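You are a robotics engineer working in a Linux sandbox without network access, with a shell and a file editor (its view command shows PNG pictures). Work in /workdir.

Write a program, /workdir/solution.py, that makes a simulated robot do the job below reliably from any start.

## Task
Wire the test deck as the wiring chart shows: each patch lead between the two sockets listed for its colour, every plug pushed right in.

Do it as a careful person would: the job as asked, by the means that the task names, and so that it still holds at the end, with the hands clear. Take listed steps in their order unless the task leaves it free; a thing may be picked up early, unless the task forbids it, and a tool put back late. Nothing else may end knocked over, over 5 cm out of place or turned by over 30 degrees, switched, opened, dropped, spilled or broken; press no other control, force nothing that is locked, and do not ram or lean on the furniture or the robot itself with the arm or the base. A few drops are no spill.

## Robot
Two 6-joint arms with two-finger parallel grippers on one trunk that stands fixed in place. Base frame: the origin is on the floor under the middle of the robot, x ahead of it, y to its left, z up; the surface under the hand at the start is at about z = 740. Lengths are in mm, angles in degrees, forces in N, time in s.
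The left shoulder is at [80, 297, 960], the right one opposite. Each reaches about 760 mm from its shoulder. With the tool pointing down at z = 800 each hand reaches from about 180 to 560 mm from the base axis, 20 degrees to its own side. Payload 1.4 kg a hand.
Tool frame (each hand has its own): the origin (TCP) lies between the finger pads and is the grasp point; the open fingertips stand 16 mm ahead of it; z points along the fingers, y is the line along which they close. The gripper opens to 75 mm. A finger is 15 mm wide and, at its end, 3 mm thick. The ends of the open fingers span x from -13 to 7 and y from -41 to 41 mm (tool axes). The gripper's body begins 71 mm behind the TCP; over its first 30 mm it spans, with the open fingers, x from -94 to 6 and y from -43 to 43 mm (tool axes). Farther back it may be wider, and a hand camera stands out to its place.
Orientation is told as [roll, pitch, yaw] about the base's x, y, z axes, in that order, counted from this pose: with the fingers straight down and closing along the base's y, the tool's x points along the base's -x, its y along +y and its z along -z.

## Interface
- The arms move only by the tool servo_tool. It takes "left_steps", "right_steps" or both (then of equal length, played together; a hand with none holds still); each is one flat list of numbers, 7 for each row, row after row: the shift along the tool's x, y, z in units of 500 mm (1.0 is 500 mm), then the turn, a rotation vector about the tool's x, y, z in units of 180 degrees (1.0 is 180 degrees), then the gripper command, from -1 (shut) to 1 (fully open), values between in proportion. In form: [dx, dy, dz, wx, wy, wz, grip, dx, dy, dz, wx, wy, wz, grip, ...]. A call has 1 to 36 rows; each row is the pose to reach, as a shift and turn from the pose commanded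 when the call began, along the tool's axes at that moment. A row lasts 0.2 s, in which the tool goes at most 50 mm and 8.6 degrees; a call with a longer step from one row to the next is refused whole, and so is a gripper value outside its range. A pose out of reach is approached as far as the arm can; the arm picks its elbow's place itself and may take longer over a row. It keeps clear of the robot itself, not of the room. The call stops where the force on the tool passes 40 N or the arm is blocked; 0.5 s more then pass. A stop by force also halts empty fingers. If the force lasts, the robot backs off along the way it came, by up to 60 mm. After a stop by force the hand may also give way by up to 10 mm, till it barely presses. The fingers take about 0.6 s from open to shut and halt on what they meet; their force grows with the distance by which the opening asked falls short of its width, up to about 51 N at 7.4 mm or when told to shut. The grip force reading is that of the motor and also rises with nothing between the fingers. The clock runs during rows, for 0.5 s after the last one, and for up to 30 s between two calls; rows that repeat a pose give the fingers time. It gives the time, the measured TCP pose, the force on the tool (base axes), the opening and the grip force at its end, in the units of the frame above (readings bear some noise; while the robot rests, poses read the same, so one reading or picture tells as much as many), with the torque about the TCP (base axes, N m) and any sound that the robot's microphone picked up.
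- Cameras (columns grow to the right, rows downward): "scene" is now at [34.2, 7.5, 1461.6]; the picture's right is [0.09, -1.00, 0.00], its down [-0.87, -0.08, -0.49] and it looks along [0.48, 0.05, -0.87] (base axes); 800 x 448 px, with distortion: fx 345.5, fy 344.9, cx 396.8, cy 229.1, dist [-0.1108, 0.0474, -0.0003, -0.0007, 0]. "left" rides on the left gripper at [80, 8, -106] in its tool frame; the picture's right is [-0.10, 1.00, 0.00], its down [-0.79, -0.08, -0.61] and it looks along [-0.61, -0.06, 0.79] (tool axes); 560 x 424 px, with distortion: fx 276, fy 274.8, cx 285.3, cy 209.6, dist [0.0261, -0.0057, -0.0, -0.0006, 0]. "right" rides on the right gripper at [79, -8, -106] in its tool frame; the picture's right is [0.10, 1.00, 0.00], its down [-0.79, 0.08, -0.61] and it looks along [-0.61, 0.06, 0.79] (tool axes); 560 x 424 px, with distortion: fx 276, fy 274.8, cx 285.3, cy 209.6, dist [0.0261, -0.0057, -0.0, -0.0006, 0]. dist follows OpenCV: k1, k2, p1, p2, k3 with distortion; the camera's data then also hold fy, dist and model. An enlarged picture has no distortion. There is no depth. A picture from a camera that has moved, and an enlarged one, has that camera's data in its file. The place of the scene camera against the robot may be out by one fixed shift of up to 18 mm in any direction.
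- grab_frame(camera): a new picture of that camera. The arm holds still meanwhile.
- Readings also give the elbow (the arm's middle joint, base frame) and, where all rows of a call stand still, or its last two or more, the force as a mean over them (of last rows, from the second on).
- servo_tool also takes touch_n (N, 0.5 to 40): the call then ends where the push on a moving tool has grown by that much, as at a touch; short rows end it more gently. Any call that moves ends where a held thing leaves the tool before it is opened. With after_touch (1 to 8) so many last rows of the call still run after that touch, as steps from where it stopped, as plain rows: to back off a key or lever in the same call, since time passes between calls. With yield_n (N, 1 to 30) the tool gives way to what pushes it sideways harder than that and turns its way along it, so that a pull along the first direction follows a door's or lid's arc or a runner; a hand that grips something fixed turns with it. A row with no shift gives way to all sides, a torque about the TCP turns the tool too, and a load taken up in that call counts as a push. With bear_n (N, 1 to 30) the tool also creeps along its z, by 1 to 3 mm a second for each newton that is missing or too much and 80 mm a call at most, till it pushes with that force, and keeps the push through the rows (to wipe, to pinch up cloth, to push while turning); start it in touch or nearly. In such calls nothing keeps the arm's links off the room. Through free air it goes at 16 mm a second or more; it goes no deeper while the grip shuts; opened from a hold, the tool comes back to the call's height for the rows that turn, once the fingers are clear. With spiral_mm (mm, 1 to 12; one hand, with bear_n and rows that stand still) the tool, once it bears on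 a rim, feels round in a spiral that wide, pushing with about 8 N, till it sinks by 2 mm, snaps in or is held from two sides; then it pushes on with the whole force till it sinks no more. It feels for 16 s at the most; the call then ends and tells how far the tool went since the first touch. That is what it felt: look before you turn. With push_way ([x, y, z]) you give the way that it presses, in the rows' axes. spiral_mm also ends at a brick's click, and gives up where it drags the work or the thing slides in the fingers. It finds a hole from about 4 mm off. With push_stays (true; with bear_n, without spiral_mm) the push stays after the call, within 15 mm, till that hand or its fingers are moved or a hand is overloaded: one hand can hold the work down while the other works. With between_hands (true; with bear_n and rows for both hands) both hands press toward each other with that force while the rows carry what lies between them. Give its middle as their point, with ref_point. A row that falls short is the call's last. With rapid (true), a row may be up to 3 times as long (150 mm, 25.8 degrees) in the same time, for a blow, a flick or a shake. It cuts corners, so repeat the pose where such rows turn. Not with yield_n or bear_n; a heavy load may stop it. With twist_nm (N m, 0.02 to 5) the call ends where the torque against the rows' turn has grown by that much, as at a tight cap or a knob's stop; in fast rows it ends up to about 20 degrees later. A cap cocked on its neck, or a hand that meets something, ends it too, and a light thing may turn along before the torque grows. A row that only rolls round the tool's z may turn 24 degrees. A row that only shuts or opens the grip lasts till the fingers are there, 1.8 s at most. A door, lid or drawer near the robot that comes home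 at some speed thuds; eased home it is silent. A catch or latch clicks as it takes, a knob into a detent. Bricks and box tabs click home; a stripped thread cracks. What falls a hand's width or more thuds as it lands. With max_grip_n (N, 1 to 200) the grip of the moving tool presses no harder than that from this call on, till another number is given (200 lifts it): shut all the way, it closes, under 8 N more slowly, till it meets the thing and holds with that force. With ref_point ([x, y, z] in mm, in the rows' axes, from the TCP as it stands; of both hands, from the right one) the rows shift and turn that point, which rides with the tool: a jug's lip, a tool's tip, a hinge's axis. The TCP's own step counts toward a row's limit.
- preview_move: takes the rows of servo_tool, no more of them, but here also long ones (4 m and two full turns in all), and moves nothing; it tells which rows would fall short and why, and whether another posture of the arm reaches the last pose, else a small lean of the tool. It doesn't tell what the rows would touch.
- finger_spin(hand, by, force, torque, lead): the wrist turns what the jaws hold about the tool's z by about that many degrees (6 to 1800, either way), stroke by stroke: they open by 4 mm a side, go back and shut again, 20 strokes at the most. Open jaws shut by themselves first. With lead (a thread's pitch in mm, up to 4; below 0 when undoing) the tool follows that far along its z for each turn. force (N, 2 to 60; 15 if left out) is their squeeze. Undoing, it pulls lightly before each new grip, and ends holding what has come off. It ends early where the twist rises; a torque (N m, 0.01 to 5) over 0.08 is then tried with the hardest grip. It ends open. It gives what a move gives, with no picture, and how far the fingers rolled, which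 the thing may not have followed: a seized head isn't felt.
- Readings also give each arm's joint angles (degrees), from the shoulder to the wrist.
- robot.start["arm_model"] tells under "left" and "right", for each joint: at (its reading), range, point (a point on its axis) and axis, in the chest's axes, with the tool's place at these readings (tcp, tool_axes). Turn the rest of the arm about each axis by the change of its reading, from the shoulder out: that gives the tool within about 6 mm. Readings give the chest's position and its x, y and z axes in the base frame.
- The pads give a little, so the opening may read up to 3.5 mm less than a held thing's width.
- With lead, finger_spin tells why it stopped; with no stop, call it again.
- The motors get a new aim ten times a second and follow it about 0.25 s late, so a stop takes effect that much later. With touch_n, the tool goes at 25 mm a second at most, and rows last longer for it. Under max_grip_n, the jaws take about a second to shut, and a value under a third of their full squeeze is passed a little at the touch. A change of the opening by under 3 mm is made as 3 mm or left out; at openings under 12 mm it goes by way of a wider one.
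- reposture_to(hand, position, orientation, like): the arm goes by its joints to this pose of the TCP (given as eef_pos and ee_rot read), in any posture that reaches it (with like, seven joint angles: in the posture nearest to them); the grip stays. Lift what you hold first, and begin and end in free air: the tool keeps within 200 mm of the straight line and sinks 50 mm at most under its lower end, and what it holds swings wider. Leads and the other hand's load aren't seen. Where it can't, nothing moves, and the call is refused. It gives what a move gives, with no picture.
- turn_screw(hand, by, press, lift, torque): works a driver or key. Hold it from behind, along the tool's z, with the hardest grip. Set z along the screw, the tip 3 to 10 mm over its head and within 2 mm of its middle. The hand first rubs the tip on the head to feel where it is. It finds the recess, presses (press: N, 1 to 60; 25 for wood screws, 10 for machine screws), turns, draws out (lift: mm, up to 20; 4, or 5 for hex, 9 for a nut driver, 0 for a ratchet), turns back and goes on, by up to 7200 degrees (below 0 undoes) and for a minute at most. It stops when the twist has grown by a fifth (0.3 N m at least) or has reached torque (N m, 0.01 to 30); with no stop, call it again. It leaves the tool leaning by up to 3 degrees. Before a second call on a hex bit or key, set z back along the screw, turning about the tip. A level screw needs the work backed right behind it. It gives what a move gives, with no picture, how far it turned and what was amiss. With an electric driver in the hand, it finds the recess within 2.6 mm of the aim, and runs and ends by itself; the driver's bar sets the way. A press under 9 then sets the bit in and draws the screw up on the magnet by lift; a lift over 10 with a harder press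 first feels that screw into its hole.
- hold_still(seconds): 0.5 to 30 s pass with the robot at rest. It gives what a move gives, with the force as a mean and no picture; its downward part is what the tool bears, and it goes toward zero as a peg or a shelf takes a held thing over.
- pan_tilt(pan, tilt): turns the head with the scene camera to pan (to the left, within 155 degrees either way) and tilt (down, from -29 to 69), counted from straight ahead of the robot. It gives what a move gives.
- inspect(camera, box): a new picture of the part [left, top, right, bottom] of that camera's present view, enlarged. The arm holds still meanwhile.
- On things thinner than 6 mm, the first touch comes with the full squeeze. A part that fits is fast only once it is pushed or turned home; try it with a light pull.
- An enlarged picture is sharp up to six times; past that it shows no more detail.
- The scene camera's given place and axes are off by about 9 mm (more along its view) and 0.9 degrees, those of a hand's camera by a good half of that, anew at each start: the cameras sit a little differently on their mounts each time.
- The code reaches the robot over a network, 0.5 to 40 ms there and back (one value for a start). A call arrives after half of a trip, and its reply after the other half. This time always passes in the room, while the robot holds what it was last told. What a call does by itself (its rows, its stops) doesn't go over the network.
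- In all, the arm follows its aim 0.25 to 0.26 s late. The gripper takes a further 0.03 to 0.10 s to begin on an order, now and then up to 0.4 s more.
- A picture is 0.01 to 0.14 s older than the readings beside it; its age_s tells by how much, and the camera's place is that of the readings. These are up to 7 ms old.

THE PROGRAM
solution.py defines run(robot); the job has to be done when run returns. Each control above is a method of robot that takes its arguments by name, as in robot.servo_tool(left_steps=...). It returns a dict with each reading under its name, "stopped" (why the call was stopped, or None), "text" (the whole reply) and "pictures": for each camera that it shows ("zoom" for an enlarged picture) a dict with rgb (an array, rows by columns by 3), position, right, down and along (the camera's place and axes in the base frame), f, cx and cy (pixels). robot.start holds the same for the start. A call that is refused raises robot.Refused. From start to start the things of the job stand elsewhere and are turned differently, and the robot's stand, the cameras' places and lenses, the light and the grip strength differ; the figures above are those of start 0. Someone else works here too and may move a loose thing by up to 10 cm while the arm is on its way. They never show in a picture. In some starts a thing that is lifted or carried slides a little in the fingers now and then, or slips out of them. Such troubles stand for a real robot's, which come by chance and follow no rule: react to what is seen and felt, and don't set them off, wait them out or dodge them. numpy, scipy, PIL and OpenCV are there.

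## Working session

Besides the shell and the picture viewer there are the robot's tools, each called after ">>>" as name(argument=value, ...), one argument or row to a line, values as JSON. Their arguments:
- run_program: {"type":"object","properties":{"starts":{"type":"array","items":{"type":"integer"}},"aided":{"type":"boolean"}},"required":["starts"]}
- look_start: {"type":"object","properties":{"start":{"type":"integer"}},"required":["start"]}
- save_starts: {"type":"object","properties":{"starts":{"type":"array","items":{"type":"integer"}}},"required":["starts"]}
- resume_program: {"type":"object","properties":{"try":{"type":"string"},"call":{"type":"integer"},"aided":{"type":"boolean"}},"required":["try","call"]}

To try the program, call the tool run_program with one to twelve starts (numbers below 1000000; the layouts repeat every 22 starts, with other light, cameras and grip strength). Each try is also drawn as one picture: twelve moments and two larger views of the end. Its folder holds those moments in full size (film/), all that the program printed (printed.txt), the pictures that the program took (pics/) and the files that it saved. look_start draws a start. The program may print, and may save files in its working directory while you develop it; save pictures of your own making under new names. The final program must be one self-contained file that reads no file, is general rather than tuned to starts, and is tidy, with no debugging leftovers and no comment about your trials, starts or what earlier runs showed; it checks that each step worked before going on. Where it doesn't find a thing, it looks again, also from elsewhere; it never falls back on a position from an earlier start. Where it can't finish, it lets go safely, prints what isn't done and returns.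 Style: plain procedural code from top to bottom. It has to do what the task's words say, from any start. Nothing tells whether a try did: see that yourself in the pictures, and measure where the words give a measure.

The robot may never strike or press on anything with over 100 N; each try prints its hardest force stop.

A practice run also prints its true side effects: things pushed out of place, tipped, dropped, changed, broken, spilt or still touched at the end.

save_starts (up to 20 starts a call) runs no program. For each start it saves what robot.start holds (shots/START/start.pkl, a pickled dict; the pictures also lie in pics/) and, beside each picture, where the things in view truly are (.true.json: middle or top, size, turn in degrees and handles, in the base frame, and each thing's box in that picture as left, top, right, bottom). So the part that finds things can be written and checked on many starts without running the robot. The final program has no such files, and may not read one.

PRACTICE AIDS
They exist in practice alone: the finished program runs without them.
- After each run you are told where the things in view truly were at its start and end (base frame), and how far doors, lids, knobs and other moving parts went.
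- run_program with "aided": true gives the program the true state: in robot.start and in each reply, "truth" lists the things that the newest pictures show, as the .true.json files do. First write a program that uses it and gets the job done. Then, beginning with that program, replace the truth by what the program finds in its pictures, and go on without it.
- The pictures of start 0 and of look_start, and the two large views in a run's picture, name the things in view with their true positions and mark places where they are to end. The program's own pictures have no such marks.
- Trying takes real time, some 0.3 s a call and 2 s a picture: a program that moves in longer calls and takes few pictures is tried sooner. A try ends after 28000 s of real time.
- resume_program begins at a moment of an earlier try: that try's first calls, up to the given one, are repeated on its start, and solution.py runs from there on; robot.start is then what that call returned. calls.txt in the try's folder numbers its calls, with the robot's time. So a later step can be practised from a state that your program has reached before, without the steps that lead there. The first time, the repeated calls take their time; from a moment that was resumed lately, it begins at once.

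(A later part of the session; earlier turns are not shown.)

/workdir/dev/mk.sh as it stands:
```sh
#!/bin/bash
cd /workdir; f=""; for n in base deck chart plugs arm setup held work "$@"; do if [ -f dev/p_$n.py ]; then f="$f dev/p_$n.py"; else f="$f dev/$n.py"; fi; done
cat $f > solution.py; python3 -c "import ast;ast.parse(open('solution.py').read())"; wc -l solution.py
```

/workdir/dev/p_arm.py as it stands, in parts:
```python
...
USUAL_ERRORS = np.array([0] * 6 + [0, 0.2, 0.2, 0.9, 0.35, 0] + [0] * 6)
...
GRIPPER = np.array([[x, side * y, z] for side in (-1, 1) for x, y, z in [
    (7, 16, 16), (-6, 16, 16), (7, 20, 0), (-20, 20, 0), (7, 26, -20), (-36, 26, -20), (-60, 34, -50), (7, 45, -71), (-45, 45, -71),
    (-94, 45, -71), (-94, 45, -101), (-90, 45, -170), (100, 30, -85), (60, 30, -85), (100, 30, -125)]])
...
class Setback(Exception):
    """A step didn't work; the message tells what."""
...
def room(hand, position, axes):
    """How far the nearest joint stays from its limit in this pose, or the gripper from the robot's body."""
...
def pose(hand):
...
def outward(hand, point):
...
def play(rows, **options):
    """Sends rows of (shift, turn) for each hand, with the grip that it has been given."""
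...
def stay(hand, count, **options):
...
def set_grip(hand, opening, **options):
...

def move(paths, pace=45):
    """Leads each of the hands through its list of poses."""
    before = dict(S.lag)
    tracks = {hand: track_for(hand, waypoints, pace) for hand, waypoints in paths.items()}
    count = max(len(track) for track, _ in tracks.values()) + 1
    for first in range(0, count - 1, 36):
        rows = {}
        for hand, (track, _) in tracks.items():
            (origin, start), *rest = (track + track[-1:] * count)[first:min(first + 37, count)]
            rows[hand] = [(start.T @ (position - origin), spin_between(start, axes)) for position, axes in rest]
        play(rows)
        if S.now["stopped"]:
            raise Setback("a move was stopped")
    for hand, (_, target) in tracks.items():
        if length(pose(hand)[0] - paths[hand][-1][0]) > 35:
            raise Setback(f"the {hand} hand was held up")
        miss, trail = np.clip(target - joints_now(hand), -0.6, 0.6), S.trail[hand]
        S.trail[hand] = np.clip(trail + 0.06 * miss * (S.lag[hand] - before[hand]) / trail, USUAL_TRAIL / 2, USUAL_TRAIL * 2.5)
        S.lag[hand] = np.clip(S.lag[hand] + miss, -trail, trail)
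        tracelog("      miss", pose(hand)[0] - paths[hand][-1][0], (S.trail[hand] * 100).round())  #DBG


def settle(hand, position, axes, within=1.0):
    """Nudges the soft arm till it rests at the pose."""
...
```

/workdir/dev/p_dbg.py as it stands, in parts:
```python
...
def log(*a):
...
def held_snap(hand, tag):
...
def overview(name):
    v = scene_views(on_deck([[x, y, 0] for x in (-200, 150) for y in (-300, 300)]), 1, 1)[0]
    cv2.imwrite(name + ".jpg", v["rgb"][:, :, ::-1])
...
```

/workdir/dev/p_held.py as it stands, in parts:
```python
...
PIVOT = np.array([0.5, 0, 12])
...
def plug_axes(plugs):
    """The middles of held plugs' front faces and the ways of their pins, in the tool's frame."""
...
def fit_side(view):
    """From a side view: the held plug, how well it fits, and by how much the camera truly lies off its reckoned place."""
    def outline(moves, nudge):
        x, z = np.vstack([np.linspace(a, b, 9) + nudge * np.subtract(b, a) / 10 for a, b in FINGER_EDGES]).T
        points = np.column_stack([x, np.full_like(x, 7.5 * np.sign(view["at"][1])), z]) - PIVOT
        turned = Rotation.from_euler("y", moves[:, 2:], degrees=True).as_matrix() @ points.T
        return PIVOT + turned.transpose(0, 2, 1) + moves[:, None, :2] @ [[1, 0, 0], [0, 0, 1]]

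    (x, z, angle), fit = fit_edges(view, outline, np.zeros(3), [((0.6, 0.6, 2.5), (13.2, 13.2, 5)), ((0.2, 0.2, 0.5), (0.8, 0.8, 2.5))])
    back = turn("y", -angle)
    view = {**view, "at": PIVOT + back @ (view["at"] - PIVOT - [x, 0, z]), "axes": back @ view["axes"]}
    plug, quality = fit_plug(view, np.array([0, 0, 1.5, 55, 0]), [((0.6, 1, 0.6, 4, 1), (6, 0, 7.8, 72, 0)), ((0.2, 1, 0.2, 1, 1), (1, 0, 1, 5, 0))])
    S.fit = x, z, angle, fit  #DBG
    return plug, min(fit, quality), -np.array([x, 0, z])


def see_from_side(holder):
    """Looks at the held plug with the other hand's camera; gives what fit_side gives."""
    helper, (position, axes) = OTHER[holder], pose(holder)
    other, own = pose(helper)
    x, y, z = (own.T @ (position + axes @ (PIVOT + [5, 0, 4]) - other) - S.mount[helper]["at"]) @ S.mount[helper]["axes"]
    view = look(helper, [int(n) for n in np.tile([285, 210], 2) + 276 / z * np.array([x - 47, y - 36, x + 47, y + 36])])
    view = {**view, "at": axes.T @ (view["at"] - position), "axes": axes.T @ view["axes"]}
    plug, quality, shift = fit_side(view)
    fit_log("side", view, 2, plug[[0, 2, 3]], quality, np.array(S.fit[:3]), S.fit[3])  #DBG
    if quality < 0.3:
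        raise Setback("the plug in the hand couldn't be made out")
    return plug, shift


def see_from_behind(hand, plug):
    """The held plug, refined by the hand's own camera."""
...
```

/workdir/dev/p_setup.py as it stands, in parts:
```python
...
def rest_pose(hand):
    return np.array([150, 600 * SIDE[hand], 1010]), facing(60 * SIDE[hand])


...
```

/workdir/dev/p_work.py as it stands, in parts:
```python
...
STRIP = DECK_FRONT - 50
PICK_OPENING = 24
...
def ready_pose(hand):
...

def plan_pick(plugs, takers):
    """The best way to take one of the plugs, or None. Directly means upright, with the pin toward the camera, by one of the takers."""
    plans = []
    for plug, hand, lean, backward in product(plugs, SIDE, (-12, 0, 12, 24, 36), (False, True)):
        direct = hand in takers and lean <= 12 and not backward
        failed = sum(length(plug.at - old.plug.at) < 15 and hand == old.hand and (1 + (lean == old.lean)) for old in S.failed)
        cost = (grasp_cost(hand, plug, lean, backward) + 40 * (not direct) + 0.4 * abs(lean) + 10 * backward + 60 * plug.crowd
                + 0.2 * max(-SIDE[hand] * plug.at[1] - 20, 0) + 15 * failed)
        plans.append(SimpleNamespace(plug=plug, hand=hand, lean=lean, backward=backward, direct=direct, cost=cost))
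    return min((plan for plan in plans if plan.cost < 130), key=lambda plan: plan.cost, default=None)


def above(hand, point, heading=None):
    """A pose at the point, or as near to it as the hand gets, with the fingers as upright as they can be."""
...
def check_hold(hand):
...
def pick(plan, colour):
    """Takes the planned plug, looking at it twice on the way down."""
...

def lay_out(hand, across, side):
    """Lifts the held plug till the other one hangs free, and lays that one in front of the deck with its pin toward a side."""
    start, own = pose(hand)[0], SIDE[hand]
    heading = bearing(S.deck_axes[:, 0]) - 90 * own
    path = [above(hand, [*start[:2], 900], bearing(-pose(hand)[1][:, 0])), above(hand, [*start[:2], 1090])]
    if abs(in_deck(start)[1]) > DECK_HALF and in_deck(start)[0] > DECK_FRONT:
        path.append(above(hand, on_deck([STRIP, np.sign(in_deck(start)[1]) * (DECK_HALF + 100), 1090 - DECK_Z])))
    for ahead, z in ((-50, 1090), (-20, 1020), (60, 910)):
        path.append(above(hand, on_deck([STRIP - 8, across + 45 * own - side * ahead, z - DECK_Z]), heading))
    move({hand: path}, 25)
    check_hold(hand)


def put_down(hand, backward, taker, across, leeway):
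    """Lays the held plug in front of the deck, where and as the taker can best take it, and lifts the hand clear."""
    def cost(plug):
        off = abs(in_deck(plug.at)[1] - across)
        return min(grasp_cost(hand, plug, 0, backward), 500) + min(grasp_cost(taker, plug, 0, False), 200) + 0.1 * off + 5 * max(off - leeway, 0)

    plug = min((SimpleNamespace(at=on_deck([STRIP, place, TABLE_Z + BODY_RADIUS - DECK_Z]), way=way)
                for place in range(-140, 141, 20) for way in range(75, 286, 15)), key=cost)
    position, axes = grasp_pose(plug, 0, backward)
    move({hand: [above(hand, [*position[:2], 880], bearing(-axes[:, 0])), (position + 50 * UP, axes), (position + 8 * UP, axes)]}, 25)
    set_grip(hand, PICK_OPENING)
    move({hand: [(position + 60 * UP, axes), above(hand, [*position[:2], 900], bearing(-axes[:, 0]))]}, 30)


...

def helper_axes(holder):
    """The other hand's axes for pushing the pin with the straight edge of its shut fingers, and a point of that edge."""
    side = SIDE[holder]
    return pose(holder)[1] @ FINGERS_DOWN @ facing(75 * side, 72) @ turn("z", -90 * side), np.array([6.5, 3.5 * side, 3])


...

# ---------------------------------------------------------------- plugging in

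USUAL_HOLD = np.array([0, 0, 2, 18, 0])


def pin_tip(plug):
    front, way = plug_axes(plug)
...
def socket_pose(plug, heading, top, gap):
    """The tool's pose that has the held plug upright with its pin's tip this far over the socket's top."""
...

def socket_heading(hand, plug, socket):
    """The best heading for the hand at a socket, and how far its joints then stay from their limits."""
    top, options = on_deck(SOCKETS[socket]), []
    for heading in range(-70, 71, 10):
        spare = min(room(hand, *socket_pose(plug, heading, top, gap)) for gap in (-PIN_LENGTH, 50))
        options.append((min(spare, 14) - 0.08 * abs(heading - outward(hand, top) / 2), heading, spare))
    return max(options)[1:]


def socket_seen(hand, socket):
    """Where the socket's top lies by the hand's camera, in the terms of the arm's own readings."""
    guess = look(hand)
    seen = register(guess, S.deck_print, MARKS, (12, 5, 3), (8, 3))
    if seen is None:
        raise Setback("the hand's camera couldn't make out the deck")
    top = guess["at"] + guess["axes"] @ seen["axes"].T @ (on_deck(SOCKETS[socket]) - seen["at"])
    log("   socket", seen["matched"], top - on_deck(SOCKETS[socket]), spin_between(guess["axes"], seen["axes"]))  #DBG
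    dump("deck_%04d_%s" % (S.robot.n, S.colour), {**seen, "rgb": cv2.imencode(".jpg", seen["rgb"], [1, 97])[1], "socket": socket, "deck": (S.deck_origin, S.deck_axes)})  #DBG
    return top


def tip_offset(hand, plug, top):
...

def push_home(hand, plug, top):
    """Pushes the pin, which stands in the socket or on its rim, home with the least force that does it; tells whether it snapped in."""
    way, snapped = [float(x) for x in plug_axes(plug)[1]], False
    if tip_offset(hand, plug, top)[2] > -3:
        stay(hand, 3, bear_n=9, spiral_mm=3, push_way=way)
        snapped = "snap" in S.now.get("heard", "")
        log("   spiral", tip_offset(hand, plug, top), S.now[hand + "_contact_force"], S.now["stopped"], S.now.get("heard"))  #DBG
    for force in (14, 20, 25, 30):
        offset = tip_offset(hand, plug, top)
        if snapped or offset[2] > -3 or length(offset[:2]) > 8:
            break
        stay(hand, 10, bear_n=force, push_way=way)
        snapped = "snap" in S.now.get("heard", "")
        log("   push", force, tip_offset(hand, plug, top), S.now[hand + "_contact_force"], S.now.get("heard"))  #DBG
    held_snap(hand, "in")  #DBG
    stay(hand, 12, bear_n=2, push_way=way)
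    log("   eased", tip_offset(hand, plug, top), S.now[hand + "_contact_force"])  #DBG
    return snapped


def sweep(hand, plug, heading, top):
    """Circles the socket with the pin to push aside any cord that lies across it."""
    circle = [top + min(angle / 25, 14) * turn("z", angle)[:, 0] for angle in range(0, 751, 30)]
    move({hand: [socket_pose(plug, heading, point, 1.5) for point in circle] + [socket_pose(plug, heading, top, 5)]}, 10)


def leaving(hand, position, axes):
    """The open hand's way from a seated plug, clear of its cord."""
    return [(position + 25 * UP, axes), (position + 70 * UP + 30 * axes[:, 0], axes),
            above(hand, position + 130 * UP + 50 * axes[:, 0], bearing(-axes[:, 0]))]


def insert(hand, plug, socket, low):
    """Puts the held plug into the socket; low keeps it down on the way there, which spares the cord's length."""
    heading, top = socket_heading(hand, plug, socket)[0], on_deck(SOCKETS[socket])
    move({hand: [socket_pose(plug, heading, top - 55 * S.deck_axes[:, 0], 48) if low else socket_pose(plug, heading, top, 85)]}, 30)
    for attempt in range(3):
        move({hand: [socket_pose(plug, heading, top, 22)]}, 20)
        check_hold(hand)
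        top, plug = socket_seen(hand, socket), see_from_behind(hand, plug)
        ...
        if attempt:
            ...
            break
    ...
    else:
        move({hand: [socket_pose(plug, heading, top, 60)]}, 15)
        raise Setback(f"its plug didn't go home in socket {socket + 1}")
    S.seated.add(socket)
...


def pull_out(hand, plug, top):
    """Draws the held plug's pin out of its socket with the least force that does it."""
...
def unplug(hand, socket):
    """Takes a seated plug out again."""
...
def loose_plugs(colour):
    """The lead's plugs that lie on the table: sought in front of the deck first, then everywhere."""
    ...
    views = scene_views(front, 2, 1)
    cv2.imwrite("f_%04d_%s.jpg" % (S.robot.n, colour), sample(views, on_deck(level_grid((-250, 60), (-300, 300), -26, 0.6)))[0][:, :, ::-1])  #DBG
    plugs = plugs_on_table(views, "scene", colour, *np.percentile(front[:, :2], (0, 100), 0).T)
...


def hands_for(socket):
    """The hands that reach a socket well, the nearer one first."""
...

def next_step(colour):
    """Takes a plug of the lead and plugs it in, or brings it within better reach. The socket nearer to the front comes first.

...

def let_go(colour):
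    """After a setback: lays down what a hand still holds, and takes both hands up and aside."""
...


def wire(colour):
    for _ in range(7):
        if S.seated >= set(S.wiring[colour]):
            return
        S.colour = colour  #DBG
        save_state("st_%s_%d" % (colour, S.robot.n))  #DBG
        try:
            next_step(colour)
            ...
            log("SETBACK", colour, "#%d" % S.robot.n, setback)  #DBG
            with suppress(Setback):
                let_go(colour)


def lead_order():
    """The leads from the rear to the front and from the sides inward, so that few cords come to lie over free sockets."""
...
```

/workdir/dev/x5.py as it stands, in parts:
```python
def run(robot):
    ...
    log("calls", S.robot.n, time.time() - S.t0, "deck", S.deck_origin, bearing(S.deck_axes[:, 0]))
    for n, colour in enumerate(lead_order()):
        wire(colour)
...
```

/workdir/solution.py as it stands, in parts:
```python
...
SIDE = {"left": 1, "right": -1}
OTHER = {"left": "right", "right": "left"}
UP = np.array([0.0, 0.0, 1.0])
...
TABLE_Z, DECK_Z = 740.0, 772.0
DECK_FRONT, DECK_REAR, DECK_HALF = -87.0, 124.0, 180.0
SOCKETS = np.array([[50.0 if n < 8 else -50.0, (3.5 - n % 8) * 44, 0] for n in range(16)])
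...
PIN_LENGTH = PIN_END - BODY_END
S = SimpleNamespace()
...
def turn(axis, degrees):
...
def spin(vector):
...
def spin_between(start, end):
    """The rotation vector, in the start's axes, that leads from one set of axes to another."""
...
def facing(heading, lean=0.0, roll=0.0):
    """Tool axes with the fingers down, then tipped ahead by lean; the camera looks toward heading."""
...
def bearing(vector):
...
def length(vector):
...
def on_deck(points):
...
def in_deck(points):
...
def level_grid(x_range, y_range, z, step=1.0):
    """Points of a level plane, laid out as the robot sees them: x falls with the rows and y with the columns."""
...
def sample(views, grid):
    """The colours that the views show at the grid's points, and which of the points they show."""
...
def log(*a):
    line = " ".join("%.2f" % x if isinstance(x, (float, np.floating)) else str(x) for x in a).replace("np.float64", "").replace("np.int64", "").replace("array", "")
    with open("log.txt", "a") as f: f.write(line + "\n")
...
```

```bash
cd /workdir/dev; cp p_work.py p_work_021.bak; python3 - <<'EOF'
s=open('p_arm.py').read()
s=s.replace('''def move(paths, pace=45):
    """Leads each of the hands through its list of poses."""''','''def move(paths, pace=45, again=True):
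    """Leads each of the hands through its list of poses."""''')
s=s.replace('''        if length(pose(hand)[0] - paths[hand][-1][0]) > 35:
            raise Setback(f"the {hand} hand was held up")
''','''        if length(pose(hand)[0] - paths[hand][-1][0]) > 25:
            if not again:
                raise Setback(f"the {hand} hand was held up")
            move({hand: paths[hand][-1:]}, 20, again=False)
            continue
''')
open('p_arm.py','w').write(s)
s=open('p_setup.py').read()
s=s.replace("np.array([150, 600 * SIDE[hand], 1010]), facing(60 * SIDE[hand])","np.array([160, 615 * SIDE[hand], 1010]), facing(60 * SIDE[hand], 15)")
open('p_setup.py','w').write(s)
s=open('p_held.py').read()
s=s.replace("np.array([0, 0, 1.5, 55, 0]), [((0.6, 1, 0.6, 4, 1), (6, 0, 7.8, 72, 0))","np.array([1.4, 0, 4, 55, 0]), [((0.7, 1, 0.7, 4, 1), (8.4, 0, 12.6, 72, 0))")
s=s.replace("np.array([x - 47, y - 36, x + 47, y + 36])","np.array([x - 53, y - 40, x + 53, y + 40])").replace("PIVOT + [5, 0, 4]","PIVOT + [8, 0, 4]")
open('p_held.py','w').write(s)

s=open('p_work.py').read()
s=s.replace('''        failed = sum(length(plug.at - old.plug.at) < 15 and hand == old.hand and (1 + (lean == old.lean)) for old in S.failed)
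''','''        failed = sum(2 + (hand == old.hand and lean == old.lean) for old in S.failed if length(plug.at - old.plug.at) < 15)
''').replace("15 * failed","12 * failed").replace("def plan_pick(plugs, takers):","def plan_pick(plugs, takers, limit):").replace("plan.cost < 130","plan.cost < limit")
a=s.index("def lay_out"); b=s.index("def put_down")
s=s[:a]+'''def lay_out(hand, across, way):
    """Lifts the held plug till the other one hangs free, and lays that one in front of the deck with its pin this way."""
    (start, axes), own = pose(hand), SIDE[hand]
    heading = bearing(S.deck_axes[:, 0]) - 90 * own
    x, y, z = in_deck(start)
    path = [above(hand, [*start[:2], 900], bearing(-axes[:, 0]))] * bool(start[2] < 880) + [above(hand, [*start[:2], 1090], heading * (abs(y) < DECK_HALF))]
    if abs(y) > DECK_HALF and x > DECK_FRONT:
        path.append(above(hand, on_deck([STRIP, np.sign(y) * (DECK_HALF + 100), 1090 - DECK_Z])))
    for ahead, z in ((-35, 1090), (-20, 1020), (60, 920)):
        path.append(above(hand, on_deck([STRIP - 8, across + 40 * own, z - DECK_Z] - ahead * turn("z", way)[:, 0]), heading))
    move({hand: path}, 25)
    check_hold(hand)


'''+s[b:]
s=s.replace('''    move({hand: [above(hand, [*position[:2], 880], bearing(-axes[:, 0])), (position + 50 * UP, axes), (position + 8 * UP, axes)]}, 25)
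''','''    move({hand: [above(hand, [*position[:2], 900], bearing(-axes[:, 0])), (position + 50 * UP, axes), (position + height * UP, axes)]}, 25)
''').replace("def put_down(hand, backward, taker, across, leeway):","def put_down(hand, backward, taker, across, leeway, height=8):")
a=s.index("def helper_axes"); b=s.index("# ---------------------------------------------------------------- plugging in")
s=s[:a]+'''USUAL_HOLD = np.array([0, 0, 2, 12, 0])


def meeting_pose(holder, across):
    """A nearly level pose in front of the deck, at which the other hand gets all around the held plug."""
    side = SIDE[holder]
    out = np.clip(side * across, -60, 180)
    return np.array([340, out * side, 920]), facing((8 + out / 10) * side, out / 20 - 12, -62 * side)


def helper_axes(holder, axes, slant, roll, skew):
    """The other hand's axes: it comes from the side of a held plug of this slant, and skew turns it toward the pin's tip."""
    side = SIDE[holder]
    return axes @ turn("y", slant) @ turn("z", roll * side) @ np.array([[0, side, 0], [0, 0, side], [1, 0, 0]]) @ turn("y", -skew)


def show_plug(holder):
    """Takes the other hand's camera to the held plug's side and gives what it sees."""
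    position, axes = pose(holder)
    own = helper_axes(holder, axes, 30, 0, -12)
    move({OTHER[holder]: [(position + axes @ PIVOT - own @ [10, 0, 80], own)]})
    return see_from_side(holder)


def turn_by_pin(holder, plug, shift):
    """The other hand takes the pin and turns the plug in the holder's loosened grip, till it points nearly along the fingers."""
    helper, (position, axes), (front, way) = OTHER[holder], pose(holder), plug_axes(plug)
    own = helper_axes(holder, axes, plug[3], 15, 42)
    other = position + axes @ (front + 4 * way - shift) - own @ [-10, 0, 10]
    move({helper: [(other - 50 * own[:, 2], own)]})
    try:
        move({helper: [(other, own)]}, 15)
        settle(helper, other, own, 2)
        set_grip(helper, 0, max_grip_n=200)
        log("   pin", S.now[helper + "_opening"], own.T @ (pose(helper)[0] - other))  #DBG
        held_snap(holder, "pin")  #DBG
        if S.now[helper + "_opening"] < 1.2:
            return
        off = turn("y", plug[3]) @ (plug - USUAL_HOLD)[:3]
        if abs(off[0]) > 5 or abs(off[2]) > 4:
            set_grip(holder, 20)
            move({holder: [(position + axes @ off, axes)]}, 10)
            settle(holder, position + axes @ off, axes, 1.5)
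            set_grip(holder, 0, max_grip_n=200)
            log("   regrip", off, S.now[holder + "_opening"])  #DBG
            off = np.zeros(3)
        set_grip(holder, 0, max_grip_n=S.light)
        (position, axes), (other, own) = pose(holder), pose(helper)
        centre = position + axes @ (PIVOT + [0, 0, off[2]] - shift)
        turns = [spin(angle * axes[:, 1]) for angle in np.linspace(0, USUAL_HOLD[3] - 3 - plug[3], 10)[1:]]
        move({helper: [(centre + by @ (other - centre), by @ own) for by in turns]}, 15)
        log("   turned", S.now[helper + "_opening"], S.now[holder + "_opening"], S.now[holder + "_gripper_force"], S.now[helper + "_contact_force"], spin_between(pose(helper)[1], turns[-1] @ own))  #DBG
        held_snap(holder, "turned")  #DBG
    finally:
        set_grip(holder, 0, max_grip_n=200)
        set_grip(helper, PICK_OPENING)
        other, own = pose(helper)
        move({helper: [(other - 50 * own[:, 2], own)]}, 25)


def turn_upright(holder, across):
    """Turns the held plug so that its pin points nearly along the fingers; gives how it is then held."""
    helper = OTHER[holder]
    move({holder: [meeting_pose(holder, across)]}, 30)
    check_hold(holder)
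    S.opening[helper] = PICK_OPENING
    try:
        for attempt in range(4):
            plug, shift = show_plug(holder)
            if (abs(plug - USUAL_HOLD) < [4.5, 1, 7, 14, 1]).all() and plug[2] > -2:
                return plug
            if attempt == 3:
                raise Setback("its plug couldn't be turned upright")
            turn_by_pin(holder, plug, shift)
            check_hold(holder)
    finally:
        move({helper: [ready_pose(helper)]})


'''+s[b:]
s=s.replace('''USUAL_HOLD = np.array([0, 0, 2, 18, 0])


''','')
a=s.index("def socket_heading"); b=s.index("def socket_seen")
s=s[:a]+'''def socket_heading(hand, plug, socket, wish=None):
    """The hand's heading at a socket, as near to the wish as is comfortable, and how far its joints then stay from their limits."""
    top, options = on_deck(SOCKETS[socket]), []
    wish = outward(hand, top) / 2 if wish is None else wish
    for heading in range(-100, 101, 10):
        spare = min(room(hand, *socket_pose(plug, heading, top, gap)) for gap in (-PIN_LENGTH, 60))
        options.append((min(spare, 18) - 0.08 * abs(heading - wish), heading, spare))
    return max(options)[1:]


'''+s[b:]
a=s.index("def push_home"); b=s.index("def sweep")
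s=s[:a]+'''def find_hole(hand, plug, heading, top):
    """Lowers the pin into the socket, and slides it about on the rim if it lands there; tells whether it sank in."""
    settle(hand, *socket_pose(plug, heading, top, 4))
    log("   aim", tip_offset(hand, plug, top) @ turn("z", heading), heading)  #DBG
    for gap in (1.5, -2, -6):
        move({hand: [socket_pose(plug, heading, top, gap)]}, 5)
        log("   in", gap, tip_offset(hand, plug, top) @ turn("z", heading), S.now[hand + "_contact_force"])  #DBG
    for radius, angle in zip((0, 1.5, 1.5, 1.5, 2, 2, 2, 2), range(60, 1000, 110)):
        depth = tip_offset(hand, plug, top)[2]
        if depth < -3:
            break
        move({hand: [socket_pose(plug, heading, top + radius * turn("z", heading + angle)[:, 0], depth - 0.7)]}, 5)
        log("   feel", tip_offset(hand, plug, top) @ turn("z", heading), S.now[hand + "_contact_force"])  #DBG
    offset = tip_offset(hand, plug, top)
    return offset[2] < -3 and length(offset[:2]) < 5


def push_home(hand, plug, top):
    """Pushes the pin in, with small twists and giving way to the side so that it doesn't bind; tells whether it snapped home."""
    way, given = plug_axes(plug)[1], np.zeros(3)

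    def bear(force, shift, twist):
        shares = np.minimum(np.arange(1, 12) / 5, 1)
        play({hand: [(share * shift, share * twist * way) for share in shares]}, bear_n=force, push_way=way.tolist())
        log("   push", force, tip_offset(hand, plug, top), S.now[hand + "_contact_force"], S.now.get("heard"))  #DBG
        return "snap" in S.now.get("heard", "")

    snapped = bear(14, given, 0)
    for force, twist in ((23, 0), (30, 0), (30, 10), (30, -20), (30, 10)):
        offset, felt = tip_offset(hand, plug, top), pose(hand)[1].T @ S.now[hand + "_contact_force"]
        if snapped or offset[2] > -6 or length(offset[:2]) > 8:
            break
        aside = felt - way * (felt @ way)
        snapped, given = bear(force, aside, twist), given + aside
    held_snap(hand, "in")  #DBG
    bear(2, -given, 0)
    return snapped


'''+s[b:]
s=s.replace("position + 130 * UP + 50 * axes[:, 0]","position + 170 * UP + 50 * axes[:, 0]")
a=s.index("def insert"); b=s.index("    else:\n        move({hand: [socket_pose(plug, heading, top, 60)]}")
s=s[:a]+'''def insert(hand, plug, socket, wish, height):
    """Puts the held plug into the socket, coming in at this height."""
    heading, top = socket_heading(hand, plug, socket, wish)[0], on_deck(SOCKETS[socket])
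    move({hand: [socket_pose(plug, heading, top, height)]}, 25)
    for attempt in range(4):
        move({hand: [socket_pose(plug, heading, top, 22)]}, 20)
        check_hold(hand)
        top, plug = socket_seen(hand, socket), see_from_behind(hand, plug)
        move({hand: [socket_pose(plug, heading, top, 7)]}, 15)
        if attempt > 1:
            sweep(hand, plug, heading, top)
        if find_hole(hand, plug, heading, top) and push_home(hand, plug, top):
            break
        pull_out(hand, plug, top)
'''+s[b:]
s=s.replace('''        if tip_offset(hand, plug, top)[2] > -3:
            return
        stay(hand, 8, bear_n=force, push_way=way)''','''        if tip_offset(hand, plug, top)[2] > -7:
            return
        stay(hand, 7, bear_n=force, push_way=way)''')
s=s.replace('''    cv2.imwrite("f_%04d_%s.jpg" % (S.robot.n, colour), sample(views, on_deck(level_grid((-250, 60), (-300, 300), -26, 0.6)))[0][:, :, ::-1])  #DBG''','''    overview("f_%04d_%s" % (S.robot.n, colour))  #DBG''')
a=s.index("def next_step"); b=s.index("def wire")
s=s[:a]+'''def next_step(colour, tries):
    """Takes a plug of the lead and plugs it in, or brings it within better reach.

    The rear socket comes first, so that the cord draws the second plug out straight in front of the deck.
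    Where that one can't be taken, the first is pulled out again to lay the lead out anew.
    """
    first, second = sorted(S.wiring[colour], key=lambda n: (n not in S.seated, -SOCKETS[n][0], abs(SOCKETS[n][1])))
    socket, anchor = second if first in S.seated else first, on_deck(SOCKETS[first])
    plugs = S.plugs.pop(colour, None) or loose_plugs(colour)
    if socket == first:
        plan = plan_pick(plugs, hands_for(socket), 150)
    else:
        plan = plan_pick([plug for plug in plugs if length(plug.at - anchor) < 300], hands_for(socket), 75)
    if plan:
        log(colour, socket + 1, "t=%d" % S.now["time_s"], "#%d" % S.robot.n, plan.hand, plan.lean, plan.backward, plan.direct, "cost", plan.cost, in_deck(plan.plug.at)[:2], plan.plug.way)  #DBG
        S.failed.append(plan)
        pick(plan, colour)
        S.failed.pop()
    elif socket == second:
        socket, plan = first, SimpleNamespace(hand=hands_for(first)[0], direct=True)
        log(colour, socket + 1, "t=%d" % S.now["time_s"], "#%d" % S.robot.n, "UNPLUG")  #DBG
        unplug(plan.hand, socket)
    else:
        raise Setback("no plug of it was found where a hand can take it")
    hand, (row, across, _) = plan.hand, SOCKETS[first]
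    taker = hand if hand in hands_for(socket) else OTHER[hand]
    if socket == second and plan.direct:
        insert(hand, turn_upright(hand, anchor[1]), socket, None, 90)
    elif socket == second:
        put_down(hand, plan.backward, taker, across, 140 if row < 0 else 30)
    elif plan.direct:
        aside = SIDE[hand] * ((-40 if row > 0 else 170) + 25 * (tries % 3 - 1) * (tries > 1))
        across, way = np.clip(across + aside, -105 - 100 * (row < 0), 105 + 100 * (row < 0)), bearing([STRIP - row, aside])
        lay_out(hand, np.clip(across, -105, 105), way)
        plug = turn_upright(hand, anchor[1])
        if S.relay or row < 0:  #DBG
            lay_out(hand, across, way)
        insert(hand, plug, socket, way, 60)
    else:
        if hand != taker:
            across = in_deck(np.array([S.deck_origin[0] + STRIP, 0, DECK_Z]))[1]
        lay_out(hand, np.clip(across + (60 if hand == taker else 20) * SIDE[taker], -105, 105), 90 * SIDE[taker])
        put_down(hand, plan.backward, taker, across - 50 * SIDE[taker], 200)


def let_go(colour):
    """After a setback: lays down what a hand still holds, and takes both hands up and aside."""
    def rise(hand, z):
        position, axes = pose(hand)
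        if position[2] < z - 30:
            move({hand: [(position + 30 * UP, axes), above(hand, [*position[:2], z], bearing(-axes[:, 0]))]}, 25)

    row, across, _ = SOCKETS[min(S.wiring[colour], key=lambda n: n not in S.seated)]
    for hand in sorted(SIDE, key=S.opening.get, reverse=True):
        with suppress(Setback):
            if S.opening[hand] == 0 and S.now[hand + "_opening"] > 2:
                rise(hand, 900)
                put_down(hand, False, hand, across, 30 if row > 0 and S.seated & set(S.wiring[colour]) else 140, 30)
        with suppress(Setback):
            set_grip(hand, PICK_OPENING)
            rise(hand, 970)
        with suppress(Setback):
            move({hand: [ready_pose(hand)]})


'''+s[b:]
s=s.replace("    for _ in range(7):\n        if S.seated >=","    for tries in range(7):\n        if S.seated >=").replace("next_step(colour)\n","next_step(colour, tries)\n")
s=s.replace('''            with suppress(Setback):
                let_go(colour)''','''            let_go(colour)''')
s=s.replace('''        S.colour = colour  #DBG
''','''        S.colour = colour  #DBG
        S.light, S.relay = (4, 10)[len(S.seated) // 2 % 2], int(S.deck_origin[1]) % 2  #DBG
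''')
open('p_work.py','w').write(s)
s=open('x5.py').read()
s=s.replace("enumerate(lead_order())","enumerate([lead_order()[k] for k in ((0, 1, 7), (2, 3, 5), (1, 4, 6))[int(S.deck_origin[0]) % 3]])").replace("range(7)","range(5)")
open('x5.py','w').write(s)
s=open('p_dbg.py').read()
s=s.replace("for x in (-200, 150) for y in (-300, 300)","for x in (-240, 150) for y in (-280, 280)")
open('p_dbg.py','w').write(s)
EOF
cd ..; dev/mk.sh dbg x5; cat > dev/t18.py <<'EOF'
import sys; sys.path.insert(0,'/workdir')
from solution import *
S.errors, S.base = {h: USUAL_ERRORS for h in SIDE}, np.zeros(4)
from scipy.spatial.distance import cdist
for holder in SIDE:
  H=OTHER[holder]
  print('rest',room(holder,*rest_pose(holder)),room(holder,*ready_pose(holder)))
  for y in (-60,0,90,180):
    p,R=meeting_pose(holder,y*SIDE[holder]); out=[room(holder,p,R)]
    own=helper_axes(holder,R,30,0,-12); out.append(room(H,p+R@PIVOT-own@[10,0,80],own))
    low=[];d=[]
    for s in (115,100,60,5):
        own=helper_axes(holder,R,s,15,42); f,w=plug_axes(np.array([0,0,2,s,0]))
        o=p+R@(f+4*w)-own@[-10,0,10]
        out+= [min(room(H,o,own),room(H,o-50*own[:,2],own))]; low.append((o+GRIPPER@own.T)[:,2].min()); d.append(cdist((o+GRIPPER@own.T)[GRIPPER[:,2]<-30],(p+GRIPPER@R.T)[GRIPPER[:,2]<-30]).min())
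    print(holder,y,np.round(out),np.round(low),np.round(d),(p+GRIPPER@R.T)[:,2].min().round())
EOF
python3 dev/t18.py | head -5
```

```text
1311 solution.py
rest 16.077030875835263 8.296447492186843
left -60 [ 32. -20.  18.  32.  22.  20.] [911. 907. 895. 839.] [ 13.  31.  66. 111.] 889.0
left 0 [ 32. -90.  19.  36.  29.  23.] [909. 905. 894. 839.] [ 13.  31.  66. 111.] 894.0
left 90 [ 31. -90.  20.  30.  23.  27.] [906. 902. 885. 836.] [ 13.  31.  66. 111.] 898.0
left 180 [ 27. -90.  18.  30.  31.  28.] [903. 899. 875. 832.] [ 13.  31.  66. 111.] 898.0
```

```bash
cd /workdir; cat > dev/t18.py <<'EOF'
import sys; sys.path.insert(0,'/workdir')
from solution import *
S.errors, S.base = {h: USUAL_ERRORS for h in SIDE}, np.zeros(4)
from scipy.spatial.distance import cdist
holder,H='left','right'
def box(x,y,z): return np.array(list(product(np.linspace(*x,6),np.linspace(*y,5),np.linspace(*z,6))))
B=np.vstack([box((-94,7),(-45,45),(-170,-71)),box((60,100),(-30,30),(-125,-85)),box((7,60),(-20,20),(-150,-110))])
p,R=meeting_pose(holder,0)
for g in (15,5,0,-8):
    d=[]
    for s in (115,102,90):
        own=helper_axes(holder,R,s,g,42); f,w=plug_axes(np.array([0,0,2,s,0])); o=p+R@(f+4*w)-own@[-10,0,10]
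        d.append(cdist(o+B@own.T,p+B@R.T).min())
    print(g,np.round(d))
best=[]
for s,g,b in product(range(-30,121,15),range(-40,41,10),range(-40,31,10)):
    rs=[]
    own=helper_axes(holder,np.eye(3),s,g,b); cam=own@([80,-8,-106]-np.array([10,0,80])); ang=np.degrees(np.arccos(-cam[1]/length(cam)))
    if ang>24: continue
    for y in (-60,60,180):
        p,R=meeting_pose(holder,y); own=helper_axes(holder,R,s,g,b); o=p+R@PIVOT-own@[10,0,80]
        rs.append(room(H,o,own))
    best.append((min(min(rs),20)-0.5*ang,s,g,b,round(ang),np.round(rs),cdist(o+B@own.T,p+B@R.T).min().round(), cam.round()))
for b in sorted(best,key=lambda b:-b[0])[:6]: print(b)
EOF
python3 dev/t18.py | sed 's/np.float64//g; s/array//g'
```

```text
15 [11. 25. 41.]
5 [16. 34. 50.]
0 [17. 40. 55.]
-8 [20. 49. 64.]
((12.44063668523472), -30, 10, -10, 13, ([19., 23., 19.]), (95.0), ([   4., -194.,   45.]))
((11.14734260445342), -30, 20, -20, 18, ([30., 35., 37.]), (67.0), ([  51., -189.,   32.]))
((10.409365155574013), -30, 10, -20, 8, ([17., 20., 14.]), (72.0), ([  22., -197.,   15.]))
((10.037872344376519), -30, 20, -30, 20, ([25., 29., 29.]), (44.0), ([  68., -187.,    2.]))
((9.743713019105), -30, 20, -10, 21, ([33., 40., 40.]), (90.0), ([  33., -186.,   61.]))
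((9.743713019105), -15, 20, -10, 21, ([27., 31., 30.]), (79.0), ([  48., -186.,   51.]))
```

```bash
cd /workdir; python3 - <<'EOF'
s=open('dev/p_work.py').read()
s=s.replace("helper_axes(holder, axes, 30, 0, -12)","helper_axes(holder, axes, -30, 20, -20)")
s=s.replace("    own = helper_axes(holder, axes, plug[3], 15, 42)\n","    slant = min(plug[3], 98)\n    own = helper_axes(holder, axes, slant, 0, 42)\n").replace("USUAL_HOLD[3] - 3 - plug[3], 10","USUAL_HOLD[3] - 3 - slant, 10")
open('dev/p_work.py','w').write(s)
EOF
dev/mk.sh dbg x5; cat > dev/t18.py <<'EOF'
import sys; sys.path.insert(0,'/workdir')
from solution import *
S.errors, S.base = {h: USUAL_ERRORS for h in SIDE}, np.zeros(4)
S.deck_origin,S.deck_axes=np.array([425,0,772.]),np.eye(3)
holder,H='left','right'
for y in (-60,0,90,180):
    p,R=meeting_pose(holder,y*SIDE[holder]); out=[room(holder,p,R)]
    for s in (98,60,5):
        own=helper_axes(holder,R,s,0,42); f,w=plug_axes(np.array([0,0,2,s,0]))
        o=p+R@(f+4*w)-own@[-10,0,10]
        out+= [min(room(H,o,own),room(H,o-50*own[:,2],own))]
    print(holder,y,np.round(out))
for dy in (-105,0,120):
    S.deck_origin[1]=dy
    print(dy,[(n+1,h[0],)+tuple(int(v) for v in socket_heading(h,USUAL_HOLD,n,-168*SIDE[h] if n<8 else 118*SIDE[h])) for n in (0,2,3,4,7,11) for h in hands_for(n)])
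EOF
python3 dev/t18.py
```

```text
1312 solution.py
left -60 [32. 42. 23. 15.]
left 0 [32. 34. 30. 16.]
left 90 [31. 26. 30. 18.]
left 180 [27. 35. 45. 19.]
-105 [(1, 'l', -80, 17), (3, 'r', 70, 18), (4, 'r', 90, 19), (5, 'r', 100, 19), (8, 'r', 100, 20), (12, 'r', -60, 21)]
0 [(1, 'l', -100, 20), (3, 'l', -90, 17), (4, 'l', -50, 17), (5, 'r', 50, 17), (8, 'r', 100, 20), (12, 'l', 50, 20), (12, 'r', -40, 17)]
120 [(1, 'l', -100, 19), (3, 'l', -100, 21), (4, 'l', -100, 20), (5, 'l', -100, 17), (8, 'r', 70, 17), (12, 'l', 70, 19)]
```

>>> run_program(
  starts=[34,35,36,37,38,39],
  aided=true,
)

```text
start 34: the program ran to its end; ended at 588 s after 417 calls; force stops 0; side effects: none; picture: runs/022_start34/film.png
truly, at the start (base frame, mm): blue patch lead middle [482.0, 497.0, 750.0]; blue banana plug middle [389.0, 464.0, 746.0], turned -52.0 degrees; blue banana plug middle [420.0, 423.0, 746.0], turned -52.0 degrees; red patch lead middle [421.0, 404.0, 743.0]; red banana plug middle [323.0, 389.0, 746.0], turned -66.0 degrees; red banana plug middle [344.0, 341.0, 746.0], turned -66.0 degrees; white patch lead middle [477.0, -209.0, 743.0]; white banana plug middle [383.0, -178.0, 746.0], turned -93.0 degrees; white banana plug middle [380.0, -229.0, 746.0], turned -93.0 degrees; yellow patch lead middle [369.0, -291.0, 743.0]; yellow banana plug middle [292.0, -227.0, 746.0], turned -114.0 degrees; yellow banana plug middle [271.0, -274.0, 746.0], turned -114.0 degrees; purple patch lead middle [704.0, 388.0, 743.0]; purple banana plug middle [618.0, 438.0, 746.0], turned -105.0 degrees; purple banana plug middle [604.0, 388.0, 746.0], turned -105.0 degrees; black patch lead middle [639.0, 306.0, 743.0]
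truly, at the end (base frame, mm): blue patch lead middle [433.0, -119.0, 802.0]; blue banana plug middle [475.0, -89.0, 781.0], turned -48.0 degrees; blue banana plug middle [375.0, -89.0, 781.0], turned -172.0 degrees; red patch lead middle [422.0, 402.0, 743.0]; red banana plug middle [324.0, 388.0, 746.0], turned -71.0 degrees; red banana plug middle [344.0, 341.0, 746.0], turned -66.0 degrees; white patch lead middle [477.0, -209.0, 743.0]; white banana plug middle [383.0, -178.0, 746.0], turned -93.0 degrees; white banana plug middle [380.0, -229.0, 746.0], turned -93.0 degrees; yellow patch lead middle [369.0, -291.0, 743.0]; yellow banana plug middle [292.0, -227.0, 746.0], turned -114.0 degrees; yellow banana plug middle [271.0, -274.0, 746.0], turned -114.0 degrees; purple patch lead middle [489.0, 9.0, 806.0]; purple banana plug middle [475.0, 87.0, 781.0], turned -179.0 degrees; purple banana plug middle [475.0, -45.0, 782.0], turned 103.0 degrees; black patch lead middle [639.0, 306.0, 743.0]

start 35: the program ran to its end; ended at 858 s after 663 calls; force stops 1, the hardest at 40 N; side effects: none; picture: runs/022_start35/film.png
truly, at the start (base frame, mm): blue patch lead middle [448.0, 320.0, 743.0]; blue banana plug middle [361.0, 368.0, 746.0], turned -104.0 degrees; blue banana plug middle [348.0, 318.0, 746.0], turned -104.0 degrees; red patch lead middle [352.0, 172.0, 743.0]; red banana plug middle [277.0, 145.0, 746.0], turned -79.0 degrees; red banana plug middle [286.0, 94.0, 746.0], turned -79.0 degrees; white patch lead middle [497.0, -329.0, 743.0]; white banana plug middle [413.0, -276.0, 746.0], turned -107.0 degrees; white banana plug middle [397.0, -326.0, 746.0], turned -107.0 degrees; yellow patch lead middle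 [381.0, -340.0, 743.0]; yellow banana plug middle [288.0, -296.0, 746.0], turned -75.0 degrees; yellow banana plug middle [302.0, -346.0, 746.0], turned -75.0 degrees; purple patch lead middle [711.0, 273.0, 744.0]; purple banana plug middle [615.0, 300.0, 746.0], turned -89.0 degrees; purple banana plug middle [615.0, 246.0, 746.0], turned -90.0 degrees; black patch lead middle [633.0, 229.0, 743.0]
truly, at the end (base frame, mm): blue patch lead middle [333.0, 22.0, 792.0]; blue banana plug middle [373.0, 13.0, 778.0], turned -37.0 degrees; blue banana plug middle [284.0, 18.0, 746.0], turned 49.0 degrees; red patch lead middle [352.0, 172.0, 743.0]; red banana plug middle [277.0, 145.0, 746.0], turned -79.0 degrees; red banana plug middle [286.0, 94.0, 746.0], turned -79.0 degrees; white patch lead middle [497.0, -329.0, 743.0]; white banana plug middle [413.0, -276.0, 746.0], turned -107.0 degrees; white banana plug middle [397.0, -326.0, 746.0], turned -108.0 degrees; yellow patch lead middle [457.0, -78.0, 813.0]; yellow banana plug middle [375.0, -101.0, 781.0], turned 120.0 degrees; yellow banana plug middle [475.0, -57.0, 781.0], turned -92.0 degrees; purple patch lead middle [711.0, 273.0, 744.0]; purple banana plug middle [615.0, 300.0, 746.0], turned -89.0 degrees; purple banana plug middle [615.0, 246.0, 746.0], turned -90.0 degrees; black patch lead middle [633.0, 229.0, 743.0]

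start 36: the program ran to its end; ended at 803 s after 550 calls; force stops 0; side effects: none; picture: runs/022_start36/film.png
truly, at the start (base frame, mm): blue patch lead middle [404.0, 392.0, 743.0]; blue banana plug middle [305.0, 398.0, 746.0], turned -79.0 degrees; blue banana plug middle [315.0, 348.0, 746.0], turned -79.0 degrees; red patch lead middle [534.0, 345.0, 743.0]; red banana plug middle [437.0, 325.0, 746.0], turned -63.0 degrees; red banana plug middle [460.0, 279.0, 746.0], turned -65.0 degrees; white patch lead middle [484.0, -265.0, 743.0]; white banana plug middle [403.0, -244.0, 746.0], turned -99.0 degrees; white banana plug middle [394.0, -295.0, 746.0], turned -99.0 degrees; yellow patch lead middle [375.0, -336.0, 743.0]; yellow banana plug middle [275.0, -330.0, 746.0], turned -76.0 degrees; yellow banana plug middle [287.0, -380.0, 746.0], turned -76.0 degrees; purple patch lead middle [658.0, 399.0, 743.0]; purple banana plug middle [565.0, 432.0, 746.0], turned -93.0 degrees; purple banana plug middle [560.0, 365.0, 746.0], turned -84.0 degrees; black patch lead middle [626.0, 275.0, 743.0]
truly, at the end (base frame, mm): blue patch lead middle [431.0, -171.0, 790.0]; blue banana plug middle [475.0, -139.0, 781.0], turned -56.0 degrees; blue banana plug middle [375.0, -139.0, 781.0], turned 178.0 degrees; red patch lead middle [534.0, 345.0, 743.0]; red banana plug middle [437.0, 325.0, 746.0], turned -63.0 degrees; red banana plug middle [460.0, 279.0, 746.0], turned -65.0 degrees; white patch lead middle [484.0, -265.0, 743.0]; white banana plug middle [403.0, -244.0, 746.0], turned -99.0 degrees; white banana plug middle [394.0, -295.0, 746.0], turned -99.0 degrees; yellow patch lead middle [375.0, -336.0, 743.0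]; yellow banana plug middle [275.0, -330.0, 746.0], turned -76.0 degrees; yellow banana plug middle [287.0, -380.0, 746.0], turned -76.0 degrees; purple patch lead middle [522.0, -38.0, 794.0]; purple banana plug middle [475.0, -95.0, 781.0], turned 91.0 degrees; purple banana plug middle [475.0, 37.0, 781.0], turned -139.0 degrees; black patch lead middle [626.0, 275.0, 743.0]

start 37: the program ran to its end; ended at 1166 s after 856 calls; force stops 0; side effects: none; picture: runs/022_start37/film.png
truly, at the start (base frame, mm): blue patch lead middle [334.0, 343.0, 743.0]; blue banana plug middle [240.0, 375.0, 746.0], turned -94.0 degrees; blue banana plug middle [236.0, 324.0, 746.0], turned -94.0 degrees; red patch lead middle [350.0, 216.0, 743.0]; red banana plug middle [264.0, 265.0, 746.0], turned -104.0 degrees; red banana plug middle [251.0, 215.0, 746.0], turned -104.0 degrees; white patch lead middle [430.0, -316.0, 742.0]; white banana plug middle [360.0, -310.0, 746.0], turned -81.0 degrees; white banana plug middle [368.0, -361.0, 746.0], turned -81.0 degrees; yellow patch lead middle [375.0, -444.0, 743.0]; yellow banana plug middle [286.0, -399.0, 746.0], turned -102.0 degrees; yellow banana plug middle [275.0, -449.0, 746.0], turned -102.0 degrees; purple patch lead middle [678.0, 280.0, 743.0]; purple banana plug middle [607.0, 349.0, 746.0], turned -119.0 degrees; purple banana plug middle [581.0, 304.0, 746.0], turned -119.0 degrees; black patch lead middle [570.0, 185.0, 743.0]
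truly, at the end (base frame, mm): blue patch lead middle [334.0, 343.0, 743.0]; blue banana plug middle [240.0, 375.0, 746.0], turned -94.0 degrees; blue banana plug middle [236.0, 324.0, 746.0], turned -94.0 degrees; red patch lead middle [350.0, 216.0, 743.0]; red banana plug middle [264.0, 265.0, 746.0], turned -104.0 degrees; red banana plug middle [251.0, 215.0, 746.0], turned -104.0 degrees; white patch lead middle [431.0, -315.0, 743.0]; white banana plug middle [360.0, -310.0, 746.0], turned -81.0 degrees; white banana plug middle [368.0, -361.0, 746.0], turned -80.0 degrees; yellow patch lead middle [375.0, -444.0, 743.0]; yellow banana plug middle [286.0, -399.0, 746.0], turned -102.0 degrees; yellow banana plug middle [275.0, -449.0, 746.0], turned -102.0 degrees; purple patch lead middle [324.0, -17.0, 779.0]; purple banana plug middle [425.0, -13.0, 781.0], turned 27.0 degrees; purple banana plug middle [201.0, 55.0, 746.0], turned -130.0 degrees; black patch lead middle [570.0, 185.0, 743.0]

start 38: the program ran to its end; ended at 1024 s after 771 calls; force stops 1, the hardest at 45 N; side effects: none; picture: runs/022_start38/film.png
truly, at the start (base frame, mm): blue patch lead middle [437.0, 231.0, 743.0]; blue banana plug middle [367.0, 302.0, 746.0], turned -120.0 degrees; blue banana plug middle [341.0, 257.0, 746.0], turned -120.0 degrees; red patch lead middle [399.0, 169.0, 742.0]; red banana plug middle [314.0, 214.0, 746.0], turned -84.0 degrees; red banana plug middle [320.0, 163.0, 746.0], turned -84.0 degrees; white patch lead middle [385.0, -358.0, 743.0]; white banana plug middle [310.0, -332.0, 746.0], turned -112.0 degrees; white banana plug middle [291.0, -380.0, 746.0], turned -112.0 degrees; yellow patch lead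 middle [471.0, -383.0, 743.0]; yellow banana plug middle [377.0, -349.0, 746.0], turned -94.0 degrees; yellow banana plug middle [373.0, -401.0, 746.0], turned -94.0 degrees; purple patch lead middle [574.0, 330.0, 743.0]; purple banana plug middle [479.0, 304.0, 746.0], turned -60.0 degrees; purple banana plug middle [505.0, 259.0, 746.0], turned -60.0 degrees; black patch lead middle [558.0, 158.0, 743.0]
truly, at the end (base frame, mm): blue patch lead middle [277.0, -133.0, 784.0]; blue banana plug middle [258.0, -150.0, 746.0], turned 7.0 degrees; blue banana plug middle [253.0, -95.0, 746.0], turned -25.0 degrees; red patch lead middle [398.0, 167.0, 742.0]; red banana plug middle [314.0, 214.0, 746.0], turned -84.0 degrees; red banana plug middle [320.0, 163.0, 746.0], turned -84.0 degrees; white patch lead middle [386.0, -358.0, 743.0]; white banana plug middle [312.0, -335.0, 746.0], turned -108.0 degrees; white banana plug middle [291.0, -380.0, 746.0], turned -112.0 degrees; yellow patch lead middle [471.0, -382.0, 743.0]; yellow banana plug middle [377.0, -350.0, 746.0], turned -94.0 degrees; yellow banana plug middle [373.0, -401.0, 746.0], turned -94.0 degrees; purple patch lead middle [258.0, -49.0, 759.0]; purple banana plug middle [177.0, -3.0, 747.0], turned 42.0 degrees; purple banana plug middle [236.0, -54.0, 747.0], turned -160.0 degrees; black patch lead middle [482.0, 263.0, 743.0]

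start 39: the program ran to its end; ended at 865 s after 587 calls; force stops 0; side effects: none; picture: runs/022_start39/film.png
truly, at the start (base frame, mm): blue patch lead middle [453.0, 465.0, 743.0]; blue banana plug middle [354.0, 471.0, 746.0], turned -79.0 degrees; blue banana plug middle [364.0, 420.0, 746.0], turned -79.0 degrees; red patch lead middle [363.0, 284.0, 743.0]; red banana plug middle [275.0, 265.0, 746.0], turned -76.0 degrees; red banana plug middle [287.0, 215.0, 746.0], turned -76.0 degrees; white patch lead middle [491.0, -290.0, 743.0]; white banana plug middle [399.0, -252.0, 746.0], turned -98.0 degrees; white banana plug middle [392.0, -303.0, 746.0], turned -98.0 degrees; yellow patch lead middle [386.0, -163.0, 743.0]; yellow banana plug middle [288.0, -176.0, 746.0], turned -61.0 degrees; yellow banana plug middle [313.0, -221.0, 746.0], turned -61.0 degrees; purple patch lead middle [662.0, 440.0, 743.0]; purple banana plug middle [582.0, 499.0, 746.0], turned -112.0 degrees; purple banana plug middle [563.0, 451.0, 746.0], turned -112.0 degrees; black patch lead middle [726.0, 329.0, 743.0]
truly, at the end (base frame, mm): blue patch lead middle [453.0, 465.0, 743.0]; blue banana plug middle [354.0, 471.0, 746.0], turned -79.0 degrees; blue banana plug middle [364.0, 420.0, 746.0], turned -79.0 degrees; red patch lead middle [456.0, 118.0, 801.0]; red banana plug middle [475.0, 175.0, 781.0], turned 166.0 degrees; red banana plug middle [375.0, 131.0, 781.0], turned -47.0 degrees; white patch lead middle [421.0, 103.0, 816.0]; white banana plug middle [375.0, 175.0, 781.0], turned -11.0 degrees; white banana plug middle [475.0, 131.0, 781.0], turned -109.0 degrees; yellow patch lead middle [386.0, -163.0, 743.0];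 yellow banana plug middle [288.0, -176.0, 746.0], turned -61.0 degrees; yellow banana plug middle [313.0, -221.0, 746.0], turned -61.0 degrees; purple patch lead middle [662.0, 440.0, 743.0]; purple banana plug middle [582.0, 499.0, 746.0], turned -112.0 degrees; purple banana plug middle [563.0, 451.0, 746.0], turned -112.0 degrees; black patch lead middle [429.0, 180.0, 797.0]
```

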